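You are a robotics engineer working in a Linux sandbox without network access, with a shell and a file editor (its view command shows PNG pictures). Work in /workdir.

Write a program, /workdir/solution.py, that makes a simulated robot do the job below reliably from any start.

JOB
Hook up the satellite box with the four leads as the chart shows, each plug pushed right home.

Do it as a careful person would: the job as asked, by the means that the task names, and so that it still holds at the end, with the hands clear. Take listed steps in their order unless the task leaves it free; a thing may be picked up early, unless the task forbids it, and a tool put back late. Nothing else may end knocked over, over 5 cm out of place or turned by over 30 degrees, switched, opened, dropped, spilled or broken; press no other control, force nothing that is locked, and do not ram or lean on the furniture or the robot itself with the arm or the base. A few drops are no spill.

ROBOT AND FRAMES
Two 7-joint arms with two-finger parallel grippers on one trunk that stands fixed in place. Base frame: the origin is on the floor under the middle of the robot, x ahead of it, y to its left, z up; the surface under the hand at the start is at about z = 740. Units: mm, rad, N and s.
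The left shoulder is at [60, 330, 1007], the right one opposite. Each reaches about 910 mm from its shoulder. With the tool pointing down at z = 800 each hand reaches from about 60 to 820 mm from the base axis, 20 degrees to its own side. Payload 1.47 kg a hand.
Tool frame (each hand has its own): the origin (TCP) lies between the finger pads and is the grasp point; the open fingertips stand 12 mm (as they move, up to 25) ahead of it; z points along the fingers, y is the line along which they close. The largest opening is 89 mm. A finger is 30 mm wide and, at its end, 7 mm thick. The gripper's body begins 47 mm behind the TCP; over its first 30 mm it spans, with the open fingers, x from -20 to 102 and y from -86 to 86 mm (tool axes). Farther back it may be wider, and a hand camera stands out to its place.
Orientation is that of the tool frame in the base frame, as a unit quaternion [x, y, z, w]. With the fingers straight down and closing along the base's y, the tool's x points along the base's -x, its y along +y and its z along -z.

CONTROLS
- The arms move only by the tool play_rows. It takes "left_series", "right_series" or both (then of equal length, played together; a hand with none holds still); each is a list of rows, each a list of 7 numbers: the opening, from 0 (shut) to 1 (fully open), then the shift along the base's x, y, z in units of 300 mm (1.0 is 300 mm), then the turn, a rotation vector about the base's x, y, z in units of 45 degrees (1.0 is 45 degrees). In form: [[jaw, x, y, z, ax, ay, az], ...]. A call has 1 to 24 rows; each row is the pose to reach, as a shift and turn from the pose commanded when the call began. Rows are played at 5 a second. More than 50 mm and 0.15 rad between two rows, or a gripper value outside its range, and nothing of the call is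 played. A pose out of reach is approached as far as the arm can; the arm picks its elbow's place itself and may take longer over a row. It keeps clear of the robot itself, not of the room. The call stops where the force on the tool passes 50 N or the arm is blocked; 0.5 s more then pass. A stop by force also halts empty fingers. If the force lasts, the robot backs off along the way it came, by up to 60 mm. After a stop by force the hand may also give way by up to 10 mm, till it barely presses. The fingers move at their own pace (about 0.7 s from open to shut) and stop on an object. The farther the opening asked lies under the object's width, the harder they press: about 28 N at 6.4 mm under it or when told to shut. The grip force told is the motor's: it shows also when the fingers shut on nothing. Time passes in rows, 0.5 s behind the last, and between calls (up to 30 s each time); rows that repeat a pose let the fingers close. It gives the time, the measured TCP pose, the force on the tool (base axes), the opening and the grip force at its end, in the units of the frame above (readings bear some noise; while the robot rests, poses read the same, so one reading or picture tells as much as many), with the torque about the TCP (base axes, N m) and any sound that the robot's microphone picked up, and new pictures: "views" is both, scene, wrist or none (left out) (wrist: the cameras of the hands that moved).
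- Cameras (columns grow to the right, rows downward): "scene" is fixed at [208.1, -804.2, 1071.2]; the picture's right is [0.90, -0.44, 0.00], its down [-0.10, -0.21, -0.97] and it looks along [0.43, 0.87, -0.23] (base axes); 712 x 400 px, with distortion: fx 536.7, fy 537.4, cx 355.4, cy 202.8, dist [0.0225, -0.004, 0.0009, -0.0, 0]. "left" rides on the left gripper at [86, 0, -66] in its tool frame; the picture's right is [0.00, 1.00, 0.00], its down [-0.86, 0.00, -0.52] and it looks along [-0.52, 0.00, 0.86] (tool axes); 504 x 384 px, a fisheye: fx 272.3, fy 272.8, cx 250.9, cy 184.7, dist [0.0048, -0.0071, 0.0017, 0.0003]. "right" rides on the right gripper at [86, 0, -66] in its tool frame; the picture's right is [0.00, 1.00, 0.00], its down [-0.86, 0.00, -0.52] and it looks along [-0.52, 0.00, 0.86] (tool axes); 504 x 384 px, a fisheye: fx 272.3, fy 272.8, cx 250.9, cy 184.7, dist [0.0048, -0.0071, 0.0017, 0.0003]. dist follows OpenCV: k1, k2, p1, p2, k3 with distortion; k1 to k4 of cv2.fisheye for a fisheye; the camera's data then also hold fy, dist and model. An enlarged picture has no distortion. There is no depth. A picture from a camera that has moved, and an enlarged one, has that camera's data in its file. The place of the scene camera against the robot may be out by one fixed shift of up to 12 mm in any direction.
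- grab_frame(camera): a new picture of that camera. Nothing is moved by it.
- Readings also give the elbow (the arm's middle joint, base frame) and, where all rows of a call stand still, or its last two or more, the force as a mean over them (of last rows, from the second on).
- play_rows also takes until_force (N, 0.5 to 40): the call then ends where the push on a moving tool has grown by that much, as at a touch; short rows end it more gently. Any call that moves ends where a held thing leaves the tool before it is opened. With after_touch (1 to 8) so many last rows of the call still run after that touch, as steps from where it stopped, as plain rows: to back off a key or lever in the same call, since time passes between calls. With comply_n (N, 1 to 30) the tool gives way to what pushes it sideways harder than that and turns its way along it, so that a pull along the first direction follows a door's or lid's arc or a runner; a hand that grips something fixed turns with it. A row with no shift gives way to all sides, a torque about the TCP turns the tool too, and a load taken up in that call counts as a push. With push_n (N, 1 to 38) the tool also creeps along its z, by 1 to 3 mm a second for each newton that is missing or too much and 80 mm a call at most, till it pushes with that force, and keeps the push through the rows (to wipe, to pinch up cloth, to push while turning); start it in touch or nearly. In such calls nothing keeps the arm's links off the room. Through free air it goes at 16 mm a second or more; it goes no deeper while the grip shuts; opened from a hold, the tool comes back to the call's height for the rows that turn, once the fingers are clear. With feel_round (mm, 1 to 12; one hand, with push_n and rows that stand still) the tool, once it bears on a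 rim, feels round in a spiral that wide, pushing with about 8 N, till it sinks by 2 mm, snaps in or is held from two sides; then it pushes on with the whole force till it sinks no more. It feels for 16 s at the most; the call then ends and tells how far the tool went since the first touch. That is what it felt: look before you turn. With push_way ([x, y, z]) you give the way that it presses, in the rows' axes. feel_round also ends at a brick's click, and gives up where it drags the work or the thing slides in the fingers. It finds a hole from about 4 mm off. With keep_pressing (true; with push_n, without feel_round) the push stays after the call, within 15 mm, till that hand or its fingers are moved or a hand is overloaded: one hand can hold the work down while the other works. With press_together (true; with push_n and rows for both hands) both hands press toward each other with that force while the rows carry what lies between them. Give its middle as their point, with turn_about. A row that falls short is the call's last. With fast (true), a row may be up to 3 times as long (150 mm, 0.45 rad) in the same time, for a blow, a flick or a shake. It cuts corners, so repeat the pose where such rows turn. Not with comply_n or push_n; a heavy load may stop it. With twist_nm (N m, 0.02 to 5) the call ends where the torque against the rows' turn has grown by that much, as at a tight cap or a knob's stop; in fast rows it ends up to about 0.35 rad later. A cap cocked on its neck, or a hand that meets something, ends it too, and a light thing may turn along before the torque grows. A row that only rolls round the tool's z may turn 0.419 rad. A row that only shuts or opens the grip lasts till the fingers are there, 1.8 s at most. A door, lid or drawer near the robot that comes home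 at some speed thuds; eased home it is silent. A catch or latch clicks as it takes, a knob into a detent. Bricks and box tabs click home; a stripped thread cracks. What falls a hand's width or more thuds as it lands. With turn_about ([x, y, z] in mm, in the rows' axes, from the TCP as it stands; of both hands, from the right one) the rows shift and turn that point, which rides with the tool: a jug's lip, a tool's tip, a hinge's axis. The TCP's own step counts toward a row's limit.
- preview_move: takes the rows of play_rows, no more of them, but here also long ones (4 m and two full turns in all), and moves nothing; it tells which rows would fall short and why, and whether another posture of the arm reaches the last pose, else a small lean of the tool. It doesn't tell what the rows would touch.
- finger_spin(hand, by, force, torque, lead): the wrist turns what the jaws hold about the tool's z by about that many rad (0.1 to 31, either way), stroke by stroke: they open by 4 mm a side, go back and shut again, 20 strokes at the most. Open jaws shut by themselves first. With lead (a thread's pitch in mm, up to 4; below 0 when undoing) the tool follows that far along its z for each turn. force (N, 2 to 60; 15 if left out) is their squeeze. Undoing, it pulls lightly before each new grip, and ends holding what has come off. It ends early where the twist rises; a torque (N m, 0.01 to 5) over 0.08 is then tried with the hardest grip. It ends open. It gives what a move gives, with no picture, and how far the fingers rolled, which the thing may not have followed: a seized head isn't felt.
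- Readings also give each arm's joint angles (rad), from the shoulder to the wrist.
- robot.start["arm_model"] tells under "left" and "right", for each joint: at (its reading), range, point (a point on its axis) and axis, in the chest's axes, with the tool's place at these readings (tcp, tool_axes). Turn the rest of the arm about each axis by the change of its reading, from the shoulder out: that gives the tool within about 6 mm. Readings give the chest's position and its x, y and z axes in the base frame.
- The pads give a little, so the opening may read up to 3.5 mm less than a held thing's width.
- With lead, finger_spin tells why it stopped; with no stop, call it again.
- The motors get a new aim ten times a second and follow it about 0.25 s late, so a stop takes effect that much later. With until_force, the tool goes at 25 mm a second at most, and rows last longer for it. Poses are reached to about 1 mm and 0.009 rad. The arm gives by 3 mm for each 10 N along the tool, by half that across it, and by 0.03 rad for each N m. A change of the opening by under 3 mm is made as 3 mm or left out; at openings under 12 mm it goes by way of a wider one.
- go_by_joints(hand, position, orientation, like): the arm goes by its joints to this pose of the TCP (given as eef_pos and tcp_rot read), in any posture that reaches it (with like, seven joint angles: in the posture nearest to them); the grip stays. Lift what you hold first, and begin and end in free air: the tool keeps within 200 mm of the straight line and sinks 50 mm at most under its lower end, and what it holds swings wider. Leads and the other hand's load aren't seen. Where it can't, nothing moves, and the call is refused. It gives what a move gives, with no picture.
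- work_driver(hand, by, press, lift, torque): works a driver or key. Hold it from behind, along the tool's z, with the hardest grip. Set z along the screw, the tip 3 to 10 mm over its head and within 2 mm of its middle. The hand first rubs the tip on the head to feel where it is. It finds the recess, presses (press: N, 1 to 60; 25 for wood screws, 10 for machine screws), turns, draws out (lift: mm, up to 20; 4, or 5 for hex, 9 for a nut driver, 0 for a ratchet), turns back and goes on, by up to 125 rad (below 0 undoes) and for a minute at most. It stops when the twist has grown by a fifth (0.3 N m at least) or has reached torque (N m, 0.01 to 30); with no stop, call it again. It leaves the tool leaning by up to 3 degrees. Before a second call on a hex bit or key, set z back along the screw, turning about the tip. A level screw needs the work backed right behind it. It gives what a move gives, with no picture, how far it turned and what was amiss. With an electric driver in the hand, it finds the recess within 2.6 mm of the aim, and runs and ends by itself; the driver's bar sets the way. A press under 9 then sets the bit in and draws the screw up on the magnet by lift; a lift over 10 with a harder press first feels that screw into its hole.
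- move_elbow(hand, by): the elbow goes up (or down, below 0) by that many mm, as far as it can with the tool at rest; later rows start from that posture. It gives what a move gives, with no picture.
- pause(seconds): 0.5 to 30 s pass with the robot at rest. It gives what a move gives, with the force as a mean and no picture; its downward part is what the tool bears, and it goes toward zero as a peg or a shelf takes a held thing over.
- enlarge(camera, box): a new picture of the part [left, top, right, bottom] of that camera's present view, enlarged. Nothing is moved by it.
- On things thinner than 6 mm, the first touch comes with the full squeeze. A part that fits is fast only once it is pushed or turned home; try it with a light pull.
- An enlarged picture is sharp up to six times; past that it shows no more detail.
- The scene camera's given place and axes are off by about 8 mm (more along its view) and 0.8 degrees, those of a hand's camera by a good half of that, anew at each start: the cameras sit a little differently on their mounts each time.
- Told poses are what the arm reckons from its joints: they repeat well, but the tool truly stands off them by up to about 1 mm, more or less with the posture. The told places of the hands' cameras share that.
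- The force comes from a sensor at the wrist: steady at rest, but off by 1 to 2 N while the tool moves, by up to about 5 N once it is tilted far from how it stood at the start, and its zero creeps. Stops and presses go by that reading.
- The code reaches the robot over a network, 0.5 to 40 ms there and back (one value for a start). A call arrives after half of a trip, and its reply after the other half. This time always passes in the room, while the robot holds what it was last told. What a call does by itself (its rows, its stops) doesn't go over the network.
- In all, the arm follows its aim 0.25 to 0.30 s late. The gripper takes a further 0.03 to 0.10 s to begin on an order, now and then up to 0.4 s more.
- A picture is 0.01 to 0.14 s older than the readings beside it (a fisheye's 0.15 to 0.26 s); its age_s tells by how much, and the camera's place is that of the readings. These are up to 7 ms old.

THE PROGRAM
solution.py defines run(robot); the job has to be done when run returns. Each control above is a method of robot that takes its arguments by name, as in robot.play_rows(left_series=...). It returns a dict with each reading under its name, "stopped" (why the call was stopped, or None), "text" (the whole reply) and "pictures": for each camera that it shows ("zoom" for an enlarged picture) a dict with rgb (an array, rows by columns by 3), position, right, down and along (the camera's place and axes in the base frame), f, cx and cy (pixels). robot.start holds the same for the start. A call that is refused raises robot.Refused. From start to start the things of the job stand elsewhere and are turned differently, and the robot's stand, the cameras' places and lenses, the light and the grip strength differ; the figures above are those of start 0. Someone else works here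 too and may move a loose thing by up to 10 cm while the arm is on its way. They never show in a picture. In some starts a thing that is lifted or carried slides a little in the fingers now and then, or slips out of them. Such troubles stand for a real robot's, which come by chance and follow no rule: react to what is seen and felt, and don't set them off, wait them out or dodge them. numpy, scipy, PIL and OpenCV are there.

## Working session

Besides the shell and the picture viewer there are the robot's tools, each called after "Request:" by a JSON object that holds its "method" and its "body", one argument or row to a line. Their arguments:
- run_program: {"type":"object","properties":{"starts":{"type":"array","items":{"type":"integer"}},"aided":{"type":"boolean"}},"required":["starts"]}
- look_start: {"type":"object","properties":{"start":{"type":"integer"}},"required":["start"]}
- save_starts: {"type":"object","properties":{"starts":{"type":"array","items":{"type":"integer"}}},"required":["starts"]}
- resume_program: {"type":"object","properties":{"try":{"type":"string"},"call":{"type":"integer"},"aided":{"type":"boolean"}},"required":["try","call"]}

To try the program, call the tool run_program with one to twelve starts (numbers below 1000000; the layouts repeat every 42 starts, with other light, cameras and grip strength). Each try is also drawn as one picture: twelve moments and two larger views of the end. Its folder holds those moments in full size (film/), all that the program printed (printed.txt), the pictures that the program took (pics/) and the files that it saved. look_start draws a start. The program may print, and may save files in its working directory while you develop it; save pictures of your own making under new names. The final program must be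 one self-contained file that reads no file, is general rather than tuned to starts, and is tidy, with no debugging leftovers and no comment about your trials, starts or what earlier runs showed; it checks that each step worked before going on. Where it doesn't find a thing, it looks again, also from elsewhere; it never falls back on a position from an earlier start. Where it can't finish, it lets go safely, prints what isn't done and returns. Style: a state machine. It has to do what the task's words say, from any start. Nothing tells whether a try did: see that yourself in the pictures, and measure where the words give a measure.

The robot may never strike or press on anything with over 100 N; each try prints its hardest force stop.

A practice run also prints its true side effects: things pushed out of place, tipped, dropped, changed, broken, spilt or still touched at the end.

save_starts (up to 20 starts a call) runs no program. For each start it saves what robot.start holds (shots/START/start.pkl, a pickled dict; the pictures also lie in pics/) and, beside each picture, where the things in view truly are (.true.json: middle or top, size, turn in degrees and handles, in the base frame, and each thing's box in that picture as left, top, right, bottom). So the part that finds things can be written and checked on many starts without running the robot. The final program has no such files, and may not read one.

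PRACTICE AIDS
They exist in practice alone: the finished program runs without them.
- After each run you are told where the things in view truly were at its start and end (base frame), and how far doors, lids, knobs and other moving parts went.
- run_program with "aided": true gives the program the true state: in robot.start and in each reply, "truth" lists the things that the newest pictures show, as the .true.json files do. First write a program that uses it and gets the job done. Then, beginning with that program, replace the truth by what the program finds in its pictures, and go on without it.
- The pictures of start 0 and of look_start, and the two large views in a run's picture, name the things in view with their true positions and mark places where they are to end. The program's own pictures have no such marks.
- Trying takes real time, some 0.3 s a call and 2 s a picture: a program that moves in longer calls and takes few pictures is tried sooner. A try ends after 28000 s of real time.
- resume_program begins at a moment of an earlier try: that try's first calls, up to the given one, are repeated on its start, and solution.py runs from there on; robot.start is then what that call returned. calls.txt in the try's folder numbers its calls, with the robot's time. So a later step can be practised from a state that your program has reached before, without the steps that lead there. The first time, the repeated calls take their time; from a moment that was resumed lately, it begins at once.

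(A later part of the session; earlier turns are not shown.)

```bash
cd /workdir && cat parts/10_head.py parts/50_arm.py parts/60_plan.py
```

```text
"""Hook up the satellite box with its four leads, as the chart shows.

A state machine (class Job) finds the devices and the plugs with the hand
cameras, then takes one plug after the other, lines it up with its socket by
eye and pushes it home by feel.  Lengths are in mm, forces in N, angles in rad.
"""
from collections import Counter
from dataclasses import dataclass
from enum import Enum

import cv2
import numpy as np
from scipy import ndimage
from scipy.optimize import least_squares, minimize
from scipy.spatial.transform import Rotation

DEG = np.pi / 180
UP = np.array([0.0, 0.0, 1.0])
SIDE = {"left": 1.0, "right": -1.0}


# ---------------------------------------------------------------- the things

@dataclass(frozen=True)
class Socket:
    offset: float        # to the left of the middle of the device's face
    hole: tuple          # (diameter,) or (width, height)
    label: tuple         # width and height of the lettering over it


@dataclass(frozen=True)
class Device:
    size: tuple          # width, depth and height of the case
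    shades: tuple        # of the face, the socket plates and the lettering
    sockets: dict
    screwed_down: bool = False


@dataclass(frozen=True)
class Lead:
    ends: tuple          # the two sockets that the chart joins, the left one first
    hand: str
    width: float         # of a plug's body
    height: float
    nose: float          # length of the metal part
    nose_size: tuple     # its width and height


DEVICES = {
    "box": Device((300, 150, 64), (0.5, 0.75, 0.1), {
        "DISH IN": Socket(122, (10.2,), (38, 7.5)),
        "NETWORK": Socket(74, (13.2, 9.2), (38, 5.3)),
        "POWER": Socket(26, (6.7,), (38, 7.0)),
        "USB": Socket(-22, (13.2, 5.7), (27, 9.0)),
        "AUDIO": Socket(-70, (4.7,), (38, 8.7)),
        "VIDEO": Socket(-120, (15.2, 5.7), (38, 9.0))}),
    "television": Device((138, 163, 64), (0.15, 0.75, 0.75), {
        "VIDEO": Socket(30, (15.2, 5.7), (38, 9.0)),
        "PHONES": Socket(-30, (4.7,), (38, 6.7))}),
    "outlet": Device((108, 60, 64), (0.7, 0.72, 0.1), {
        "POWER": Socket(27, (6.7,), (38, 7.0)),
        "DISH": Socket(-27, (10.2,), (30, 9.0))}, screwed_down=True),
    "speaker": Device((110, 140, 80), (0.25, 0.7, 0.7), {
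        "INPUT": Socket(0, (4.7,), (38, 9.3))}),
}

CHART = {
    "red": Lead((("outlet", "POWER"), ("box", "POWER")), "left", 13, 13, 9.5, (5.5, 5.5)),
    "white": Lead((("outlet", "DISH"), ("box", "DISH IN")), "left", 15, 15, 9, (9, 9)),
    "yellow": Lead((("box", "VIDEO"), ("television", "VIDEO")), "right", 21, 12, 9, (14, 4.5)),
    "green": Lead((("box", "AUDIO"), ("speaker", "INPUT")), "right", 12, 12, 14, (3.5, 3.5)),
}

TABLE_Z = 740.0
SOCKET_HEIGHT = 36.0
PLATE = (28.0, 19.0)
BODY = 30.0              # length of a plug's body; the plug's frame lies in its middle
ROUNDING = 3.0           # of the body's edges
BOOT = (10.0, 4.5, 3.0)  # the cone behind the body: length, root radius, end radius
CORD = 2.0               # radius

FINGER_REACH = 25.0      # of the nearly shut fingers past the TCP
FINGER_HALF = 15.0
FINGER_THICK = 7.0


# ------------------------------------------------------------------ geometry

def unit(v):
    return v / np.maximum(np.linalg.norm(v, axis=-1, keepdims=True), 1e-9)


def wrap(angle):
    return (angle + np.pi) % (2 * np.pi) - np.pi


def ahead(yaw):
    return np.array([np.cos(yaw), np.sin(yaw), 0.0])


def leftward(yaw):
    return np.array([-np.sin(yaw), np.cos(yaw), 0.0])


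def turn(vector):
    return cv2.Rodrigues(np.asarray(vector, float))[0]


def turn_between(start, end):
    return Rotation.from_matrix(end @ start.T).as_rotvec()


def heading(yaw, pitch=0.0, roll=0.0):
    """Axes (forward, left, up) of a thing; a pitch above zero raises its nose."""
    return turn([0, 0, yaw]) @ turn([0, -pitch, 0]) @ turn([roll, 0, 0])


def hand_axes(yaw, lean, roll=0.0):
    """Tool axes with the fingers down, leaning forward, and the camera behind them."""
    return heading(yaw, 0.0, roll) @ heading(0.0, lean) @ np.diag([-1.0, 1.0, -1.0])


@dataclass
class Pose:
    place: np.ndarray
    axes: np.ndarray

    def __call__(self, points):
        return np.asarray(points, float) @ self.axes.T + self.place

    def __matmul__(self, other):
        return Pose(self(other.place), self.axes @ other.axes)

    def inverse(self):
        return Pose(-self.place @ self.axes, self.axes.T)

    def local(self, points):
        return (np.asarray(points, float) - self.place) @ self.axes

    def shifted(self, by):
        return Pose(self.place + by, self.axes)

    def nudged(self, by):
        """Shifted by by[:3] and turned by by[3:6], both in its own axes."""
        return Pose(self(by[:3]), self.axes @ turn(by[3:6]))

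    @property
    def yaw(self):
        return np.arctan2(self.axes[1, 0], self.axes[0, 0])

    @property
    def pitch(self):
        return np.arcsin(np.clip(self.axes[2, 0], -1, 1))


def box_corners(low, high):
    return np.array([[x, y, z] for x in (low[0], high[0]) for y in (low[1], high[1])
                     for z in (low[2], high[2])], float)


def solids(name):
    """The boxes (low and high corner) that a device fills, in the frame of its face."""
    width, depth, height = DEVICES[name].size
    boxes = [((0, -width / 2, -SOCKET_HEIGHT), (depth, width / 2, height - SOCKET_HEIGHT))]
    if name == "television":
        boxes.append(((118, -85, height - SOCKET_HEIGHT), (depth, 85, 190 - SOCKET_HEIGHT)))
    if name == "outlet":
        boxes.append(((15, -76, -SOCKET_HEIGHT), (45, 76, 5 - SOCKET_HEIGHT)))
    return boxes


# ------------------------------------------------------------------ the arms

WIDEST = 89.0
TRAVEL_Z = TABLE_Z + 125     # a TCP this high keeps the fingers over all but the television's screen


def hand_points(opening):
    """Points all over a hand, in its tool frame."""
    half = opening / 2
    boxes = [((-FINGER_HALF, -half - FINGER_THICK, 5), (FINGER_HALF, half + FINGER_THICK, FINGER_REACH)),
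             ((-FINGER_HALF, -half - 18, -25), (FINGER_HALF, half + 18, 5)),
             ((-20, -half - 42, -77), (20, half + 42, -25)),
             ((-40, -62, -200), (40, 62, -77)),
             ((20, -22, -100), (125, 22, -47))]
    return np.vstack([np.stack(np.meshgrid(*(np.linspace(a, b, int((b - a) / 15) + 2) for a, b in zip(low, high))),
                               axis=-1).reshape(-1, 3) for low, high in boxes])


def clearance(points, faces):
    """The least distance from these points to any device."""
    return min(np.linalg.norm(local - np.clip(local, low, high), axis=1).min()
               for name, face in faces.items() for local in [face.local(points)] for low, high in solids(name))


def poses_between(start, end, pace, twist=0.13):
    shift, swing = end.place - start.place, turn_between(start.axes, end.axes)
    count = int(max(np.linalg.norm(shift) / pace, np.linalg.norm(swing) / twist)) + 1
    return [Pose(start.place + shift * part, turn(swing * part) @ start.axes)
            for part in np.arange(1, count + 1) / count]


def raised(pose, height):
    return pose.shifted(UP * max(0.0, height - pose.place[2]))


class Arm:
    """One arm with its gripper and camera, and its latest readings."""

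    def __init__(self, robot, hand):
        self.robot, self.hand, self.side = robot, hand, SIDE[hand]
        self.sounds = set()
        self.read(robot.start)
        self.tare()
        self.opening = WIDEST
        self.fix = np.zeros(7)
        self.lens = View(robot.start["pictures"][hand], self.fix)
        self.mount = self.pose.inverse() @ self.lens.told

    def read(self, reply):
        self.pose = Pose(np.array(reply[f"{self.hand}_eef_pos"], float),
                         Rotation.from_quat(reply[f"{self.hand}_tcp_rot"]).as_matrix())
        self.force = np.array(reply.get(f"{self.hand}_mean force", reply[f"{self.hand}_force"]), float)
        self.width = reply[f"{self.hand}_grip_width"]
        self.sounds |= {sound for sound in ("snap", "pop") if sound in str(reply.get("heard"))}
        self.heard = reply.get("heard")  #D
        self.reply = reply  #D

    def tare(self):
        self.idle_force = self.force

    @property
    def load(self):
        return self.force - self.idle_force

    def row(self, shift, swing):
        return [float(value) for value in (self.opening / WIDEST, *(shift / 300), *(swing / (45 * DEG)))]

    def rows_to(self, poses):
        return [self.row(pose.place - self.pose.place, turn_between(self.pose.axes, pose.axes)) for pose in poses]

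    def play(self, rows, **options):
        """Play these rows; False if the call was stopped."""
        reply = self.robot.play_rows(**{f"{self.hand}_series": rows}, **options)
        self.read(reply)
        if reply["stopped"] or self.heard not in (None, "snap") or "reach" in reply["text"]: log("   !", self.hand, str(reply["stopped"])[:90], self.heard, self.pose.place, self.force, reply["text"][:200] if "reach" in reply["text"] else "")  #D
        return not reply["stopped"]

    def move(self, *targets, pace=40.0, rest=1, **options):
        """Go through these poses on straight lines; False if the hand was stopped or fell short."""
        poses = [pose for start, end in zip((self.pose, *targets), targets) for pose in poses_between(start, end, pace)]
        while poses:
            batch, poses = poses[:20], poses[20:]
            if (not self.play(self.rows_to(batch + batch[-1:] * rest), **options)
                    or np.linalg.norm(self.pose.place - batch[-1].place) > 6
                    or np.linalg.norm(turn_between(self.pose.axes, batch[-1].axes)) > 0.04):
                return False
            if poses:
                poses = poses_between(self.pose, poses[0], pace) + poses[1:]
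        return True

    def nudge(self, shift, swing=(0, 0, 0), rest=0, **options):
        """Change the commanded pose by a small step."""
        return self.play([self.row(np.asarray(shift, float), np.asarray(swing, float))] * (1 + rest), **options)

    def ease_off(self):
        """Give way till the hand barely presses."""
        for _ in range(6):
            if np.linalg.norm(self.load) > 2.5:
                self.nudge(self.load * [0.35, 0.2, 0.2], rest=2)

    def grip(self, opening):
        self.opening = opening
        self.nudge([0, 0, 0], rest=3)

    def travel(self, target, opening=WIDEST):
        """Go up, across and down to that pose; the fingers take the opening once they are up."""
        if self.pose.place[2] < TRAVEL_Z - 10:
            self.move(raised(self.pose, TRAVEL_Z), pace=25, rest=0)
        self.opening = opening
        return self.move(raised(target, TRAVEL_Z), target, rest=2)

    def drag(self, pinch, goal):
        """Take that hold, bring it to the goal low over the table and let go."""
        if not self.travel(pinch.tool.shifted(UP * 45), pinch.opening):
            return
        if not self.move(pinch.tool, until_force=4):
            self.nudge(UP * 0.7)
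        self.grip(0.0)
        log("   pinch", self.width, self.pose.place - pinch.tool.place)  #D
        if 1 < self.width < pinch.width + 2:
            self.move(self.pose.shifted(UP * 7), goal.shifted(UP * 7), goal.shifted(UP), until_force=4)
        self.grip(pinch.opening)

    def reaches(self, *poses):
        reply = self.robot.preview_move(**{f"{self.hand}_series": self.rows_to(poses)})
        if "fall short" in reply["text"]: log("   reach?", poses[-1].place, reply["text"][:230])  #D
        return "fall short" not in reply["text"]

    def viewpoint(self, point, yaw, slant, distance, lean):
        """The tool pose whose camera sees the point from that far, slant away from straight above."""
        axes = hand_axes(yaw, lean)
        eye = point + distance * (np.cos(slant) * UP - np.sin(slant) * ahead(yaw))
        return Pose(eye - axes @ self.mount.place, axes)

    def picture(self):
        return View(self.robot.grab_frame(camera=self.hand)["pictures"][self.hand], self.fix)

    def zoom(self, point, half):
        """An enlarged picture round that point, half pixels of the plain picture each way."""
        pixel = self.lens.project(self.lens.told((self.pose @ self.mount).local(point)), self.fix)
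        pixel = np.clip(pixel, half, np.array(self.lens.grey.shape[::-1]) - half).astype(int)
        box = [int(value) for value in (*(pixel - half), *(pixel + half))]
        return View(self.robot.enlarge(camera=self.hand, box=box)["pictures"]["zoom"], self.fix)


# ------------------------------------------------------------------ planning

LEANS = np.array([20, 10, 2]) * DEG     # how far forward the fingers may point while they hold a plug
BARE_FRONT = 4.5                        # so much of a plug's body stands out before the fingers
SPECKS = 5                              # square mm of another lead that don't count as being in the way


@dataclass
class Pinch:
    """A hold on a plug or on its cord that is good for dragging it."""
    tool: Pose
    opening: float
    width: float


def grip_pose(plug, yaw, lean):
    """The tool pose for taking that plug by its body, the fingertips just off the table."""
    pitch = np.clip(plug.pitch, -lean, LEANS[0] + 3 * DEG - lean)
    axes = hand_axes(0, lean)
    toe, heel = axes @ [-FINGER_HALF, 0, FINGER_REACH], axes @ [FINGER_HALF, 0, FINGER_REACH]
    tool = Pose(plug.place, heading(yaw, pitch)) @ Pose(np.array([BODY / 2 - BARE_FRONT - toe[0], 0, -6 - heel[2]]), axes)
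    return raised(tool, TABLE_Z + 1.6 - (tool.axes @ [FINGER_HALF, 0, FINGER_REACH])[2])


def squared(held):
    """A plug's pose in the tool's frame once the pads have centred and squared it."""
    forward, left = unit(held.axes[:, 0] * [1, 0, 1]), np.array([0.0, 1.0, 0.0])
    return Pose(held.place * [1, 0, 1], np.column_stack([forward, left, np.cross(forward, left)]))


def good_hold(held):
    """Can a plug that is held so be pushed home, with the hand clear of the device and the table?"""
    toe = held.local([-FINGER_HALF, 0, FINGER_REACH])
    return toe[0] < BODY / 2 - 1 and -5 * DEG < np.arcsin(held.axes[2, 0]) < 30 * DEG


def free_opening(table, colour, plug):
    """The widest opening at which the fingers fit round that plug clear of other leads, or None."""
    for spare in (14, 10, 6):
        opening = CHART[colour].width + spare
        if table.crowding(colour, plug, -26, 13, opening / 2 + FINGER_THICK) <= SPECKS:
            return opening
    return None


def pinches(table, colour, plug):
    """Holds for dragging that plug, the best first: on its body, on its cord, or high over a cord beside it."""
    width = CHART[colour].width
    body = [Pose(plug([x, 0, 0]), heading(plug.yaw)) for x in (0, -8, 8, -18, 18)]
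    holds = [(frame, 2.0, width) for frame in body] + [(frame, 0.8, 2 * CORD) for frame in table.cord(colour, plug)]
    holds = [hold for hold in holds if table.covers(hold[0].place)
             and table.crowding(colour, hold[0], -18, 18, hold[2] / 2 + 6 + FINGER_THICK) <= SPECKS]
    body.sort(key=lambda frame: table.crowding(colour, frame, -18, 18, width / 2 + 5) // 20)
    for frame, height, across in holds + [(frame, 5.5, width) for frame in body]:
        for yaw in sorted((frame.yaw, wrap(frame.yaw + np.pi)), key=abs):
            yield Pinch(Pose(np.r_[frame.place[:2], TABLE_Z + height + FINGER_REACH], hand_axes(yaw, 0)),
                        across + 9, across)


def resting_places(table, colour, plug, faces, drawback):
    """Poses near a plug where it would be free to take, the best first; drawback rates a place."""
    places = []
    for swing in {np.clip(-plug.yaw, -most, most) for most in (0.0, 45 * DEG, 90 * DEG)}:
        for shift in [np.zeros(3)] + [far * ahead(way) for far in (25, 45, 70, 100) for way in np.arange(12) * 30 * DEG]:
            place = lying_pose(colour, *(plug.place + shift)[:2], plug.yaw + swing)
            points = place(plug_corners(colour, 12))
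            if (table.covers(points) and clearance(points, faces) > 15
                    and table.crowding(colour, place, -35, 30, CHART[colour].width / 2 + 16) <= SPECKS):
                near = table.crowding(colour, place, -60, 40, CHART[colour].width / 2 + 32) > SPECKS
                places.append((np.linalg.norm(shift) + 70 * abs(place.yaw) + 45 * near + drawback(place), place))
    return [place for _, place in sorted(places, key=lambda item: item[0])
            if np.linalg.norm(place.place - plug.place) > 20 or abs(wrap(place.yaw - plug.yaw)) > 20 * DEG]


def is_clear(way, points, faces, least):
    """Do these points of the tool keep that far from the devices all along the way?"""
    return all(clearance(pose(points), faces) > least
               for start, end in zip(way, way[1:]) for pose in [start] + poses_between(start, end, 10))


def find_way(start, goal, points, faces):
    """Poses that lead from start to goal with these points of the tool clear of the devices, or None."""
    least = min(8.0, clearance(np.vstack([start(points), goal(points)]), faces) - 0.5)
    for back in (0, 30, 60, 100):
        lane = min(start.place[0], goal.place[0]) - back
        way = [Pose(np.r_[lane, pose.place[1:]], pose.axes) for pose in (start, goal) if back] + [goal]
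        if is_clear([start] + way, points, faces, least):
            return way
    return None
```

```bash
cd /workdir && cat parts/99_debug.py dev/rep.py dev/ed.py dev/build.sh dev/final.sh
```

```text
import pickle, traceback, sys  #D
np.set_printoptions(precision=1, suppress=True, linewidth=200, floatmode="fixed")  #D
KEPT, COUNT, LOG = [], Counter(), sys.stdout  #D
def log(*a): print(*a, *(["@%d p%d t%.0f" % (COUNT["call"], COUNT["pic"], COUNT["t"])] if str(a[0])[:1] != " " else []), file=LOG, flush=True)  #D
def keep(*a): KEPT.append((COUNT["pic"],) + tuple((x.place, x.axes) if isinstance(x, Pose) else x for x in a))  #D
class Spy:  #D
    def __init__(s, r): s.r, s.start, s.Refused = r, r.start, r.Refused  #D
    def __getattr__(s, n):  #D
        def f(**k):  #D
            o = getattr(s.r, n)(**k); COUNT["call"] += 1; COUNT["t"] = o.get("clock", COUNT["t"])  #D
            for p in o["pictures"].values():  #D
                COUNT["pic"] += 1; keep("pic", k.get("camera"), {a: b for a, b in p.items() if a != "rgb"}, o.get("truth"))  #D
            return o  #D
        return f  #D
def run(robot):  #D
    global LOG; LOG = open("log.txt", "w")  #D
    try: Job(Spy(robot)).run()  #D
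    except Exception: traceback.print_exc(file=sys.stdout)  #D
    pickle.dump(KEPT, open("kept.pkl", "wb"))  #D
"""python3 dev/rep.py 014 [-v]: compact story of each try"""
import sys,glob,re,pickle,numpy as np
AB={'SURVEY':'S','CALIBRATE':'K','CHOOSE':'','MEASURE':'','INSPECT':'i','CLEAR':'[CLEAR]','GRASP':'g','CARRY':'c','ALIGN':'a','ENTER':'e','PUSH':'p','RELEASE':'','CHECK':'','PUT_DOWN':'[DOWN]','VERIFY':' V','FINISH':' F'}
for run in sorted([r for a in sys.argv[1:] if a[0]!='-' for r in glob.glob('/workdir/runs/'+a+('' if 'start' in a else '_*'))],key=lambda s:(s[:17],int(s.split('start')[1]))):
    s='';notes=[];first={};last={};name=None
    for l in open(run+'/log.txt'):
        w=l.split()
        if l[0]!=' ':
            s+=AB.get(w[0],w[0]);t=w[-1];p=w[-2]
            if w[0]=='MEASURE':q=l.split("'");s+=' '+q[1][0].upper()+q[3][0]+':'
        elif w[0]=='shove':s+='>'
        elif w[0]=='PUSHED':s+='*' if 'True' in l else '[MISS]' if 'MISS' in l else '[NOSNAP]'
        elif w[0]=='SEAT':
            g,sh=[float(x) for x in l.split(')')[1].split()[:2]]
            if abs(g)>1 or sh<.6:s+=f'[gap{g} {sh}]'
        elif w[0]=='face':name=w[1]
        elif w[0]=='socket':
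            v=np.array([float(x) for x in re.findall(r'-?\d+\.\d+',l)])
        elif w[0]=='!':s+='!';notes.append(p+l.rstrip()[:200])
        elif w[0]=='reach?':s+='?';notes.append(p+l.rstrip()[:260])
        elif w[0]=='search' and 'K' in s:s+='[search]'
        elif w[0]=='held':
            v=np.array([float(x) for x in re.findall(r'-?\d+\.\d+',l)])
            if v[0]<.65 or abs(v[1:]).max()>2:s+='~';notes.append(p+l.rstrip())
    print(run.split('/')[-1],t,s.replace('igcaep','.').replace('SK ',''),open(run+'/printed.txt').read()[-600:].strip())
    if '-v' in sys.argv:
        for n in notes[:8]:print('     ',n)
def rep(p,*pairs):
    p='/workdir/'+p;s=open(p).read()
    for a,b in zip(pairs[::2],pairs[1::2]):
        assert s.count(a)==1,(s.count(a),a)
        s=s.replace(a,b)
    open(p,'w').write(s)
def between(p,a,b,new):
    p='/workdir/'+p;s=open(p).read();assert s.count(a)==1,(s.count(a),a);i=s.index(a);j=s.index(b,i) if b else len(s)
    open(p,'w').write(s[:i]+new+s[j:])
# dev build keeps lines marked #D; final.sh strips them
cd /workdir; cat parts/*.py > ${1:-solution.py}
cd /workdir; cat parts/*.py | grep -v '#D$' > solution.py; python3 -m py_compile solution.py
```

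```bash
cd /workdir && cat parts/20_view.py parts/30_devices.py parts/40_plugs.py
```

```text
# ------------------------------------------------------------------ pictures

def sample(image, pixels):
    """The image's values at an array of (column, row) places, black outside it."""
    flat = np.clip(pixels, -1e4, 1e4).astype(np.float32).reshape(-1, 2)
    padded = np.zeros((-(-len(flat) // 1024) * 1024, 2), np.float32)
    padded[:len(flat)] = flat
    values = cv2.remap(image, padded.reshape(-1, 1024, 2), None, cv2.INTER_LINEAR)
    return values.reshape(-1, *image.shape[2:])[:len(flat)].reshape(pixels.shape[:-1] + image.shape[2:])


class View:
    """A picture with its camera.  fix corrects the camera's place, axes and focal length."""

    def __init__(self, picture, fix):
        self.rgb = np.asarray(picture["rgb"], np.float32)
        self.grey = self.rgb.mean(axis=2)
        axes = np.array([picture["right"], picture["down"], picture["along"]], float).T
        self.told = Pose(np.array(picture["position"], float), Rotation.from_matrix(axes).as_matrix())
        self.focal = np.array([picture["f"], picture.get("fy", picture["f"])])
        self.centre = np.array([picture["cx"], picture["cy"]])
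        self.fisheye = picture["dist"] if picture.get("model") == "fisheye" else None
        self.fix = fix

    @property
    def eye(self):
        return self.told(self.fix[:3])

    def project(self, points, fix=None):
        fix = self.fix if fix is None else fix
        v = self.told.nudged(fix).local(points)
        if self.fisheye is None:
            flat = v[..., :2] / np.maximum(v[..., 2:], 1.0)
        else:
            radius = np.maximum(np.hypot(v[..., 0], v[..., 1]), 1e-9)
            angle = np.arctan2(radius, v[..., 2])
            angle = angle * np.polyval([*self.fisheye[::-1], 1.0], angle ** 2)
            flat = v[..., :2] * (angle / radius)[..., None]
        return flat * self.focal * (1 + fix[6]) + self.centre

    def shows(self, pixels, margin=2):
        rows, columns = self.grey.shape
        inside = ((pixels > margin) & (pixels < [columns - 1 - margin, rows - 1 - margin])).all(axis=-1)
        if self.fisheye is not None:
            inside &= np.linalg.norm(pixels - self.centre, axis=-1) < 1.03 * self.focal[0]
        return inside

    def scale(self, point):
        """Pixels for each mm at that point."""
        return self.focal[0] / np.linalg.norm(point - self.eye)


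@dataclass
class Edges:
    """Edge points of a model (in its frame) and where a picture shows them."""
    view: View
    points: np.ndarray
    outward: np.ndarray
    kinds: np.ndarray
    seen: np.ndarray
    normals: np.ndarray

    def misses(self, pose, swell=0.0, fix=None):
        """How far the model's edges lie outside those seen, in pixels."""
        pixels = self.view.project(pose(self.points + self.outward * np.reshape(swell, (-1, 1))), fix)
        return ((pixels - self.seen) * self.normals).sum(axis=1)


def edge_frames(view, pose, model):
    """Places, directions and outward normals in the picture of a model's edge points."""
    points, along, outward, _ = model
    pixels = view.project(pose(points))
    tangents = unit(view.project(pose(points + 0.1 * along)) - pixels)
    normals = tangents[:, ::-1] * [1, -1]
    normals *= np.sign(((view.project(pose(points + 0.1 * outward)) - pixels) * normals).sum(axis=1))[:, None]
    return pixels, tangents, normals


def find_edges(view, pose, model, reach, strength):
    """Search across each edge of the model, reach pixels either way, for the clearest step.

    strength rates a step from the colours just inside and just outside it; 1 is barely enough.
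    """
    pixels, tangents, normals = edge_frames(view, pose, model)
    steps = np.arange(-np.ceil(reach) - 3, np.ceil(reach) + 3.1, 0.5)
    grid = (pixels[:, None, None] + normals[:, None, None] * steps[None, :, None, None]
            + tangents[:, None, None] * np.arange(-2.0, 3.0)[None, None, :, None])
    profile = ndimage.gaussian_filter1d(sample(view.rgb, grid).mean(axis=2), 1.5, axis=1)
    rating = strength(profile[:, :-6], profile[:, 6:])
    steps = steps[3:-3]
    peaks = (rating[:, 1:-1] >= rating[:, :-2]) & (rating[:, 1:-1] > rating[:, 2:])
    weighted = peaks * rating[:, 1:-1] * np.exp(-0.5 * (steps[1:-1] / reach) ** 2)
    best = weighted.argmax(axis=1) + 1
    before, top, after = (rating[np.arange(len(best)), best + k] for k in (-1, 0, 1))
    shift = steps[best] + 0.25 * (after - before) / np.maximum(2 * top - before - after, 1e-6)
    good = (weighted.max(axis=1) > 0) & (top > 1) & view.shows(pixels, reach + 4)
    return Edges(view, model[0][good], model[2][good], model[3][good],
                 (pixels + normals * shift[:, None])[good], normals[good])


def soften(errors):
    """Errors (in sigmas) reshaped so that least squares cares little for outliers."""
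    return np.sign(errors) * np.sqrt(2 * np.log1p(0.5 * errors ** 2))


def line_edge(start, end, outward, kind, spacing):
    start, end = np.asarray(start, float), np.asarray(end, float)
    count = max(2, int(np.linalg.norm(end - start) / spacing))
    return [(start + (end - start) * (k + 0.5) / count, unit(end - start), outward, kind) for k in range(count)]


def as_model(rows):
    """Rows of (point, direction, outward, kind) as four arrays."""
    return tuple(np.array(column) for column in zip(*rows))


# ------------------------------------------------------- seeing the devices
# A device's pose is that of its face: the origin in the middle of the row of
# sockets, x into the device, y to the left.

HOLE_EDGE, PLATE_EDGE = 0, 1
FACE_ROWS = (24.0, -24.0)


def face_pose(x, y, yaw, rise=0.0):
    return Pose(np.array([x, y, TABLE_Z + SOCKET_HEIGHT + rise]), heading(yaw))


def detail(image):
    return image - cv2.blur(image, (17, 17))


def draw_face(name, pitch):
    """What a device's face looks like from the front, at pitch mm for each pixel."""
    device, fine = DEVICES[name], 8
    face, plate, ink = device.shades
    columns, rows = int((device.size[0] - 6) / pitch), int((FACE_ROWS[0] - FACE_ROWS[1]) / pitch)
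    y, z = np.meshgrid(((columns * fine - 1) / 2 - np.arange(columns * fine)) * pitch / fine,
                       FACE_ROWS[0] - (np.arange(rows * fine) + 0.5) * pitch / fine)
    image = np.full(y.shape, face, np.float32)
    for label, socket in device.sockets.items():
        across = socket.offset - y
        image[(abs(across) < PLATE[0] / 2) & (abs(z) < PLATE[1] / 2)] = plate
        if len(socket.hole) == 1:
            image[np.hypot(across, z) < socket.hole[0] / 2] = 0.05
        else:
            image[(abs(across) < socket.hole[0] / 2) & (abs(z) < socket.hole[1] / 2)] = 0.05
        text = cv2.putText(np.zeros((80, 400), np.uint8), label, (10, 60), cv2.FONT_HERSHEY_SIMPLEX, 2, 1, 8)
        left, top, width, height = cv2.boundingRect(text)
        cover = sample(text.astype(np.float32), np.stack(
            [left + (across / socket.label[0] + 0.5) * width,
             top + ((16.5 - z) / socket.label[1] + 0.5) * height], axis=-1))
        image += cover * (ink - image)
    return cv2.GaussianBlur(cv2.resize(image, (columns, rows), interpolation=cv2.INTER_AREA), (0, 0), 0.8)


class FaceFinder:
    """Finds the devices' faces in a wide picture by trying upright planes against their drawings."""
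    PITCH = 2.0

    def __init__(self, view):
        self.camera = view.told.nudged(view.fix)
        self.lens = np.array([[250.0, 0, 400], [0, 250.0, 260], [0, 0, 1]])
        column, row = np.meshgrid(np.arange(800.0), np.arange(520.0))
        rays = np.stack([column, row, np.ones_like(row)], axis=-1) @ np.linalg.inv(self.lens).T
        self.rgb = cv2.GaussianBlur(sample(view.rgb, view.project(self.camera(100 * rays))), (0, 0), 0.7)
        self.grey = self.rgb.mean(axis=2)

    def front(self, image, face, columns, rows):
        """The picture laid on the plane of that face."""
        corner = self.camera.local(face([0, (columns - 1) * self.PITCH / 2, FACE_ROWS[0] - self.PITCH / 2]))
        steps = -self.PITCH * self.camera.axes.T @ face.axes[:, 1:]
        return cv2.warpPerspective(image, self.lens @ np.column_stack([steps, corner]), (columns, rows),
                                   flags=cv2.INTER_LINEAR | cv2.WARP_INVERSE_MAP)

    def likeness(self, drawing, face):
        patch = detail(self.front(self.grey, face, *drawing.shape[::-1]))
        return float(cv2.matchTemplate(patch, drawing, cv2.TM_CCOEFF_NORMED)[0, 0]) if patch.std() > 2 else 0.0

    def is_brown(self, face):
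        """Is the face much redder than the light things on it?"""
        colours = self.front(self.rgb, face, 50, 24).reshape(-1, 3) + 5
        light = colours[np.argsort(colours.sum(axis=1))[-60:]].mean(axis=0)
        red, _, blue = np.median(colours, axis=0) / light
        return red > 1.4 * blue

    def find(self, name, others):
        """The best place for that device clear of the others, and how well it matches (up to 1)."""
        drawing = detail(draw_face(name, self.PITCH))
        rows, columns = drawing.shape
        guesses = []
        for yaw in np.arange(-44, 45, 4 if name == "box" else 8) * DEG:
            for distance in np.geomspace(120, 620, 130):
                plane = face_pose(*(self.camera.place + distance * ahead(yaw))[:2], yaw)
                strip = detail(self.front(self.grey, plane, 560, rows))
                scores = cv2.matchTemplate(strip, drawing, cv2.TM_CCOEFF_NORMED)[0]
                scores[scores > 0.99] = 0
                for k in np.flatnonzero((scores == ndimage.maximum_filter1d(scores, 31)) & (scores > 0.3)):
                    guesses.append((scores[k], *plane([0, ((560 - columns) / 2 - k) * self.PITCH, 0])[:2], yaw, 0))
        best, tried = (None, 0.0), []
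        for _, *guess in sorted(guesses, reverse=True):
            face = face_pose(*guess)
            if (any(np.linalg.norm(face.place - place) < 12 for place in tried)
                    or any(overlap(name, face, *other) for other in others.items() if other[0] != name)
                    or self.is_brown(face) != (name == "speaker")):
                continue
            tried.append(face.place)
            fit = minimize(lambda p: (p[3] / 70) ** 2 - self.likeness(drawing, face_pose(*p)), guess,
                           method="Nelder-Mead", options={
                "initial_simplex": guess + np.vstack([np.zeros(4), np.diag([2, 2, 0.04, 2])]), "maxfev": 250})
            if -fit.fun > best[1]:
                best = (face_pose(*fit.x), -fit.fun)
            if len(tried) == 8:
                break
        return best


def overlap(name, face, other_name, other_face):
    """Would a device at that place stand in the other one, or right before or behind it?"""
    return abs(face.place[1] - other_face.place[1]) < (DEVICES[name].size[0] + DEVICES[other_name].size[0]) / 2 - 30


def socket_model(name, holes, plates):
    """The edges of these sockets' holes and of these sockets' plates."""
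    device, rows = DEVICES[name], []

    def rectangle(middle, width, height, kind, spacing):
        for sign in (1, -1):
            y, z = np.array([0, 1.0, 0]), sign * UP
            rows.extend(line_edge(middle + z * height / 2 - y * (width / 2 - 1),
                                  middle + z * height / 2 + y * (width / 2 - 1), z, kind, spacing))
            rows.extend(line_edge(middle + sign * y * width / 2 - z * (height / 2 - 1),
                                  middle + sign * y * width / 2 + z * (height / 2 - 1), sign * y, kind, spacing * 0.6))

    for label in holes:
        socket = device.sockets[label]
        middle = np.array([0.0, socket.offset, 0.0])
        if len(socket.hole) == 2:
            rectangle(middle, *socket.hole, HOLE_EDGE, 1.2)
        else:
            for angle in np.arange(24) * np.pi / 12:
                out = np.array([0, np.cos(angle), np.sin(angle)])
                rows.append((middle + out * socket.hole[0] / 2, np.cross([1, 0, 0], out), out, HOLE_EDGE))
    for label in plates:
        rectangle(np.array([0.0, device.sockets[label].offset, 0.0]), *PLATE, PLATE_EDGE, 2.0)
    points, along, outward, kinds = as_model(rows)
    return points, along, np.where(kinds[:, None] == PLATE_EDGE, -outward, outward), kinds


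def dark_to_light(inner, outer):
    return (outer - inner).mean(axis=-1) / 5


def fit_face(view, face, model, slack, reaches=(2.5, 1.2, 0.6)):
    """Fit a face to one picture.  slack: how far it may shift and turn.  Gives pose, edges and share found."""
    state, scale = np.zeros(8), view.scale(face.place)
    slack = np.r_[slack, 0.3, 0.3]
    for reach in reaches:
        edges = find_edges(view, face.nudged(state * slack), model, max(reach * scale, 2), dark_to_light)

        def misses(x):
            return edges.misses(face.nudged(x * slack), (x * slack)[6 + edges.kinds])

        sigma = max(0.4, 0.15 * reach * scale)
        state = least_squares(lambda x: np.r_[soften(misses(x) / sigma), x], state, method="lm").x
    share = (abs(misses(state)) < max(1.0, 0.2 * scale)).sum() / len(model[0])
    return face.nudged(state * slack), edges, share


def centre_face(view, name, face, labels, holes, reach=14):
    """The face shifted so that these sockets lie on their images, keeping its height."""
    drawing = draw_face(name, 1.0)
    rows, columns = drawing.shape
    y = (columns - 1) / 2 - np.arange(-reach, columns + reach)
    z = FACE_ROWS[0] - 0.5 - np.arange(-reach, rows + reach)
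    grid = np.stack(np.broadcast_arrays(0.0, y[None], z[:, None]), axis=-1)
    front = sample(cv2.GaussianBlur(view.grey, (0, 0), 0.7 * view.scale(face.place)), view.project(face(grid)))
    scores = 0
    for label in labels:
        left = int(columns / 2 - DEVICES[name].sockets[label].offset - 21)
        bare = np.ones((rows, 42), np.uint8)
        bare[int(FACE_ROWS[0]) - 7:, 10:-10] = label in holes
        scores += np.nan_to_num(cv2.matchTemplate(front[:, left:left + 42 + 2 * reach], drawing[:, left:left + 42],
                                                  cv2.TM_CCOEFF_NORMED, mask=bare), posinf=0, neginf=0) / len(labels)
    _, score, _, (column, row) = cv2.minMaxLoc(scores)
    middle = np.mean([DEVICES[name].sockets[label].offset for label in labels])
    ray = face([0, middle + reach - column, reach - row]) - view.eye
    found = view.eye + ray * (face.place[2] - view.eye[2]) / ray[2]
    return face.shifted(found - face([0, middle, 0])), score


def measure_face(view, name, face, taken=(), rise=0.7):
    """A device's pose from a close picture of its sockets, with the edges; None if it isn't there."""
    device = DEVICES[name]
    labels = [label for label, socket in device.sockets.items()
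              if view.shows(view.project(face([[0, socket.offset + k, 0] for k in (-20, 20)])), 8).all()]
    holes = [label for label in labels if (name, label) not in taken]
    plates = labels if device.shades[1] - device.shades[0] > 0.1 else []
    if not holes + plates:
        return None
    face, score = centre_face(view, name, face, labels, holes)
    slack = [4 + rise, 5, rise, 0.003, 0.003, 0.1 if plates or len(holes) > 1 else 0.002]
    face, edges, share = fit_face(view, face, socket_model(name, holes, plates), slack)
    if rise < 1: log("   face", name, round(score, 2), round(share, 2))  #D
    return (face, edges) if score > 0.45 and share > 0.45 else None


def calibrate(sightings):
    """From (face, edges) of one device seen from several places: the camera's fix, the face, and if all agree."""
    face = sightings[-1][0]
    slack = np.r_[4, 4, 8, 0.006, 0.006, 0.006, 0.004,           # the camera
                  10, 10, 1.0, 0.002, 0.002, 0.05, 0.3, 0.3,     # the face and its edges
                  np.tile([0.25, 0.25, 0.25, 0.0005, 0.0005, 0.0005], len(sightings))]   # the arm, each time
    level = Pose(np.r_[face.place[:2], TABLE_Z + SOCKET_HEIGHT], heading(face.yaw))

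    def errors(x):
        p = x * slack
        pose = level.nudged(p[7:13])
        return np.concatenate([0.5 * soften(edges.misses(pose.nudged(p[15 + 6 * k:21 + 6 * k]),
                                                         p[13 + edges.kinds], p[:7]) / sigma)
                               for k, (_, edges) in enumerate(sightings)] + [x])

    state = np.zeros(len(slack))
    for sigma in (3.0, 0.4):
        state = least_squares(errors, state, method="lm").x
    log("   calib", round(abs(state[15:]).max(), 1), round(np.mean(errors(state) ** 2), 3))  #D
    return (state * slack)[:7], level.nudged((state * slack)[7:13]), abs(state[15:]).max() < 6 and np.mean(errors(state) ** 2) < 0.4


# --------------------------------------------------------- seeing the leads
# A plug's pose has its origin in the middle of the body and x toward the nose.

TINTS = {"red": (1.0, -0.6, -0.4), "white": (0.9, 0.0, -0.4),
         "yellow": (0.5, 0.4, -0.9), "green": (-0.7, 1.6, -0.9)}
BODY_EDGE, BOOT_EDGE = 0, 1


def lying_pose(colour, x, y, yaw):
    return Pose(np.array([x, y, TABLE_Z + CHART[colour].height / 2]), heading(yaw))


def plug_corners(colour, margin=0.0):
    lead = CHART[colour]
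    half = np.array([BODY, lead.width, lead.height]) / 2 + margin
    return box_corners(-half - [BOOT[0], 0, 0], half + [lead.nose, 0, 0])


class TableMap:
    """A picture laid on the table, a pixel to a mm (rows along x), with a mask for each lead."""
    LEVEL = TABLE_Z + 7

    def __init__(self, view, middle, half, faces):
        self.view = view
        self.origin = np.round(middle[:2]) - half
        x, y = np.mgrid[:2 * half[0], :2 * half[1]] + self.origin[:, None, None]
        pixels = view.project(np.stack([x, y, np.full(x.shape, self.LEVEL)], axis=-1))
        self.rgb = sample(cv2.GaussianBlur(view.rgb, (0, 0), max(0.5, 0.5 * view.scale(middle))), pixels)
        self.open = view.shows(pixels)
        for name, face in faces.items():
            for low, high in solids(name):
                self.open &= ~self.shade(face(box_corners(np.subtract(low, 3), np.add(high, 3))))
        fronts = np.array(sorted((face.place[1], face.place[0]) for face in faces.values()))
        self.open &= x < np.interp(y, *fronts.T) + 70
        self.masks = self.sort_colours()

    def sort_colours(self):
        table = np.median(self.rgb[self.open & (self.rgb[..., 2] > 0.85 * self.rgb[..., 0])], axis=0)
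        redness, yellowness = np.moveaxis(-np.diff(np.log((self.rgb + 8) / (table + 8))), -1, 0)
        dark = self.rgb.max(axis=-1) < 0.4 * table.max()
        floor = self.open & ((redness > 0.25) | dark)
        for axis in (1, 0):
            beyond = (floor & self.open).sum(axis) > 0.55 * self.open.sum(axis)
            self.open &= np.expand_dims(~ndimage.binary_opening(beyond, iterations=6, border_value=1), axis)
        plain = np.where((self.open & ~dark)[..., None], self.rgb, table)
        excess = (self.rgb + 8) / (cv2.medianBlur(plain.astype(np.uint8), 61) + 8.0) - 1
        hues = {"red": (redness > 0.3) & (yellowness < 0.15 + 0.4 * redness),
                "yellow": (yellowness > 0.33) & (redness > -0.02) & (redness < 0.5 * yellowness),
                "green": (redness < -0.04) & (yellowness - redness > 0.3),
                "white": (abs(redness - 0.1) < 0.2) & (abs(yellowness - 0.1) < 0.2)}
        masks = {}
        for colour, hue in hues.items():
            tint = excess @ TINTS[colour] * self.open
            labels, _ = ndimage.label(hue & (tint > np.maximum(0.1, 0.45 * ndimage.maximum_filter(tint, 7))))
            masks[colour] = (labels > 0) & (np.bincount(labels.ravel(), tint.ravel())[labels] > 12)
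        return masks

    def cells(self, points):
        """(column, row) of the places under these points."""
        return (points[..., :2] - self.origin)[..., ::-1]

    def shade(self, corners):
        """The part of the map that a convex thing with these corners hides."""
        eye = self.view.eye
        spots = eye + (corners - eye) * ((eye[2] - self.LEVEL) / np.maximum(eye[2] - corners[:, 2:], 20))
        outline = cv2.convexHull(np.round(self.cells(spots)).astype(np.int32))
        return cv2.fillConvexPoly(np.zeros(self.rgb.shape[:2], np.uint8), outline, 1) > 0

    def plugs(self, colour, seated=(), least=0.7):
        """The loose plugs of that colour, the clearest first; seated: poses of plugs to pass over."""
        mask = self.masks[colour].copy()
        for pose in seated:
            mask &= ~self.shade(pose(plug_corners(colour, 4)))
        width = CHART[colour].width
        across, along = np.mgrid[-18:19, -36:25]
        outside = np.minimum(np.maximum(abs(across) - width / 2, abs(along) - BODY / 2), np.maximum(
            abs(across) - np.interp(-along, [BODY / 2, BODY / 2 + BOOT[0] + 2], [BOOT[1], CORD]), along))
        drawing = np.clip(0.7 - outside / 2, 0, 1).astype(np.float32)
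        across, along = np.mgrid[-24:25, -50:39]
        patch = np.stack([along, across, 0 * along], axis=-1)
        image = cv2.GaussianBlur(mask.astype(np.float32), (0, 0), 0.8)
        bulk = cv2.GaussianBlur(image, (0, 0), 6)
        found = []
        while bulk.max() > 0.45:
            row, column = np.unravel_index(bulk.argmax(), bulk.shape)
            cv2.circle(bulk, (int(column), int(row)), 14, 0, -1)
            tries = []
            for yaw in np.arange(-180, 180, 5) * DEG:
                pose = lying_pose(colour, *(self.origin + [row, column]), yaw)
                scores = cv2.matchTemplate(sample(image, self.cells(pose(patch))), drawing, cv2.TM_CCOEFF_NORMED)
                _, score, _, (forward, left) = cv2.minMaxLoc(scores)
                tries.append((score, Pose(pose([forward - 14, left - 6, 0]), pose.axes)))
            found.append(max(tries, key=lambda item: item[0]))
        plugs = []
        for score, pose in sorted(found, key=lambda item: -item[0]):
            if score > least and all(np.linalg.norm(pose.place - other.place) > 20 for other in plugs):
                pose.score = score  #D
                plugs.append(pose)
        return plugs

    def cord(self, colour, plug):
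        """Frames along a plug's cord, each with its x toward the plug."""
        image = cv2.GaussianBlur(self.masks[colour].astype(np.float32), (0, 0), 1.5)
        place, yaw, frames = plug([-BODY / 2 - BOOT[0], 0, 0]), plug.yaw, []
        bends = np.arange(-30, 31, 3) * DEG
        for step in range(22):
            rays = np.array([[place - k * ahead(yaw + bend) for k in range(3, 12, 2)] for bend in bends])
            scores = sample(image, self.cells(rays)).mean(axis=1) - 0.1 * abs(bends)
            yaw += bends[scores.argmax()]
            place = place - 5 * ahead(yaw)
            if scores.max() > 0.4 and step > 2:
                frames.append(Pose(place, heading(yaw)))
        return frames

    def crowding(self, colour, frame, back, front, half):
        """How many square mm of other leads show in that rectangle of the frame."""
        along, across = np.mgrid[back:front, -half:half + 0.5]
        cells = self.cells(Pose(frame.place, heading(frame.yaw))(np.stack([along, across, 0 * along], axis=-1)))
        return sum(int(sample(mask.view(np.uint8), cells).sum()) for name, mask in self.masks.items() if name != colour)

    def covers(self, points):
        return sample(self.open.view(np.uint8), self.cells(points)).all()


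def plug_outline(colour, eye, gripped):
    """The outline of a plug's body and boot as seen from eye (in its frame), but for what the pads darken."""
    lead = CHART[colour]
    half = np.array([BODY, lead.width, lead.height]) / 2 - ROUNDING
    corners = box_corners(-half, half)
    sight = unit(-eye)
    plane = np.linalg.svd(sight[None])[2][1:]

    def flat(points):
        return np.float32((points - eye) @ plane.T / ((points - eye) @ sight)[..., None] * np.linalg.norm(eye))

    def beside(rows, points, margin):
        hull = cv2.convexHull(flat(np.vstack(points)))
        return [row for row in rows if cv2.pointPolygonTest(hull, flat(row[0]).tolist(), True) < -margin]

    starts = corners[cv2.convexHull(flat(corners), returnPoints=False)[:, 0]]
    stops = np.roll(starts, -1, axis=0)
    outs = unit(np.cross(stops - starts, starts - eye))
    outs *= np.sign((outs * starts).sum(axis=1, keepdims=True))
    body = []
    for start, stop, out, following in zip(starts, stops, outs, np.roll(outs, -1, axis=0)):
        body += line_edge(start + ROUNDING * out, stop + ROUNDING * out, out, BODY_EDGE, 0.8)
        count = round(4 * np.linalg.norm(following - out))
        for between in unit(out + (following - out) * (np.arange(count)[:, None] + 0.5) / max(count, 1)):
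            body.append((stop + ROUNDING * between, np.cross(sight, between), between, BODY_EDGE))
    if gripped:
        body = [row for row in body if abs(row[2][1]) < 0.85]
    ring = np.array([[0, np.cos(angle), np.sin(angle)] for angle in np.arange(36) * np.pi / 18])
    root, end = np.array([-BODY / 2, 0, 0]), np.array([-BODY / 2 - BOOT[0], 0, 0])
    boot = [row for out in unit(np.cross(sight, [1, 0, 0])) * [[1], [-1]]
            for row in line_edge(root + out * BOOT[1], end + out * BOOT[2], out, BOOT_EDGE, 0.8)]
    rim = beside([(end + BOOT[2] * out, np.cross([1, 0, 0], out), out, BOOT_EDGE) for out in ring
                  if out @ sight > 0 or sight[0] > 0.5], [end + ring * CORD, 2 * end + ring * CORD], 0.3)
    return as_model(beside(body, [root + ring * BOOT[1], end + ring * BOOT[2], 2 * end + ring * BOOT[2]], 0.5)
                    + beside(boot, [corners], ROUNDING + 0.5) + rim)


def fit_plug(view, colour, pose, slack, start=(0,) * 6, gripped=False):
    """Fit a plug's outline to a picture.  slack: how far it may shift and turn.  Gives pose and share found."""
    slack, scale = np.r_[slack, 0.1, 0.1], view.scale(pose.place)
    state = np.r_[start, 0, 0] / slack

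    def strength(inner, outer):
        return (inner - outer) @ TINTS[colour] / 2.5

    def misses(x):
        return edges.misses(pose.nudged(x * slack), (x * slack)[6 + edges.kinds] - 0.3 / scale) / scale

    for reach in (3.0, 2.0, 1.0, 0.6):
        now = pose.nudged(state * slack)
        model = plug_outline(colour, now.local(view.eye), gripped)
        edges = find_edges(view, now, model, max(reach * scale, 2), strength)
        state = least_squares(lambda x: np.r_[0.5 * soften(misses(x) / (0.25 * reach)), x], state, method="lm").x
    fit_plug.last = (edges, misses(state), state * slack)  #D
    return pose.nudged(state * slack), (abs(misses(state)) < 0.35).sum() / len(model[0])


def fit_held_plug(view, colour, pose):
    """Where a plug lies between the fingers, also if it has slid or tipped there; None if it isn't seen."""
    plug, share = fit_plug(view, colour, pose, [0.3, 1.0, 1.0, 0.005, 0.08, 0.005], gripped=True)
    starts = [(x, 0, z, 0, tip, 0) for tip in (0, 0.2, -0.2, 0.4, -0.4) for x, z in ((0, 0), (0, -4), (0, 4), (-6, -4))]
    for start in starts:
        if share > 0.72:
            break
        other, other_share = fit_plug(view, colour, pose, [2, 1.0, 3, 0.01, 0.25, 0.01], start, gripped=True)
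        if other_share > share + 0.08:
            plug, share = other, other_share
    log("   held", round(share, 2), pose.local(plug.place), turn_between(pose.axes, plug.axes) @ pose.axes / DEG)  #D
    return plug if share > 0.45 else None


def fit_hole(view, end, socket, colour, plug):
    """A socket's pose made true across and in height by its hole, as seen over the held plug; None if not seen."""
    name, label = end
    points, along, outward, kinds = socket_model(name, [label], [])
    points = points - [0, DEVICES[name].sockets[label].offset, 0]
    lead = CHART[colour]
    rays = plug([[BODY / 2, 0, lead.height / 2 - 0.8], [BODY / 2 + lead.nose, 0, lead.nose_size[1] / 2]]) - view.eye
    eye, rays = socket.local(view.eye), rays @ socket.axes
    horizon = (eye[2] - eye[0] * rays[:, 2] / rays[:, 0]).max() + 0.7
    shifts = np.stack(np.meshgrid(0, np.arange(-7, 7.1, 0.25), np.arange(-4, 4.1, 0.25)), axis=-1).reshape(-1, 1, 3)
    inner, outer = (sample(view.grey, view.project(socket(shifts + points + k * outward))) + 5 for k in (-0.6, 0.6))
    shown = (shifts + points)[..., 2] > horizon
    scores = (np.clip(1 - inner / outer, -0.2, 0.6) * shown).sum(axis=1) / np.maximum(shown.sum(axis=1), len(points) / 2)
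    best = scores.argmax()
    if scores[best] < 0.2:
        return None
    model = tuple(column[shown[best]] for column in (points, along, outward, kinds))
    found, edges, share = fit_face(view, Pose(socket(shifts[best, 0]), socket.axes), model,
                                   [0.01, 1, 1, 1e-4, 1e-4, 1e-4], (0.8, 0.5))
    log("   hole", round(scores[best], 2), round(share, 2), socket.local(found.place), round(horizon, 1))  #D
    if abs(found.place[2] - TABLE_Z - SOCKET_HEIGHT) > 2.2:     # too much for a fault in height: the device has slid
        ray = found.place - view.eye
        found = found.shifted(ray * (socket.place[2] - found.place[2]) / ray[2])
    return found if share > 0.4 else None
```

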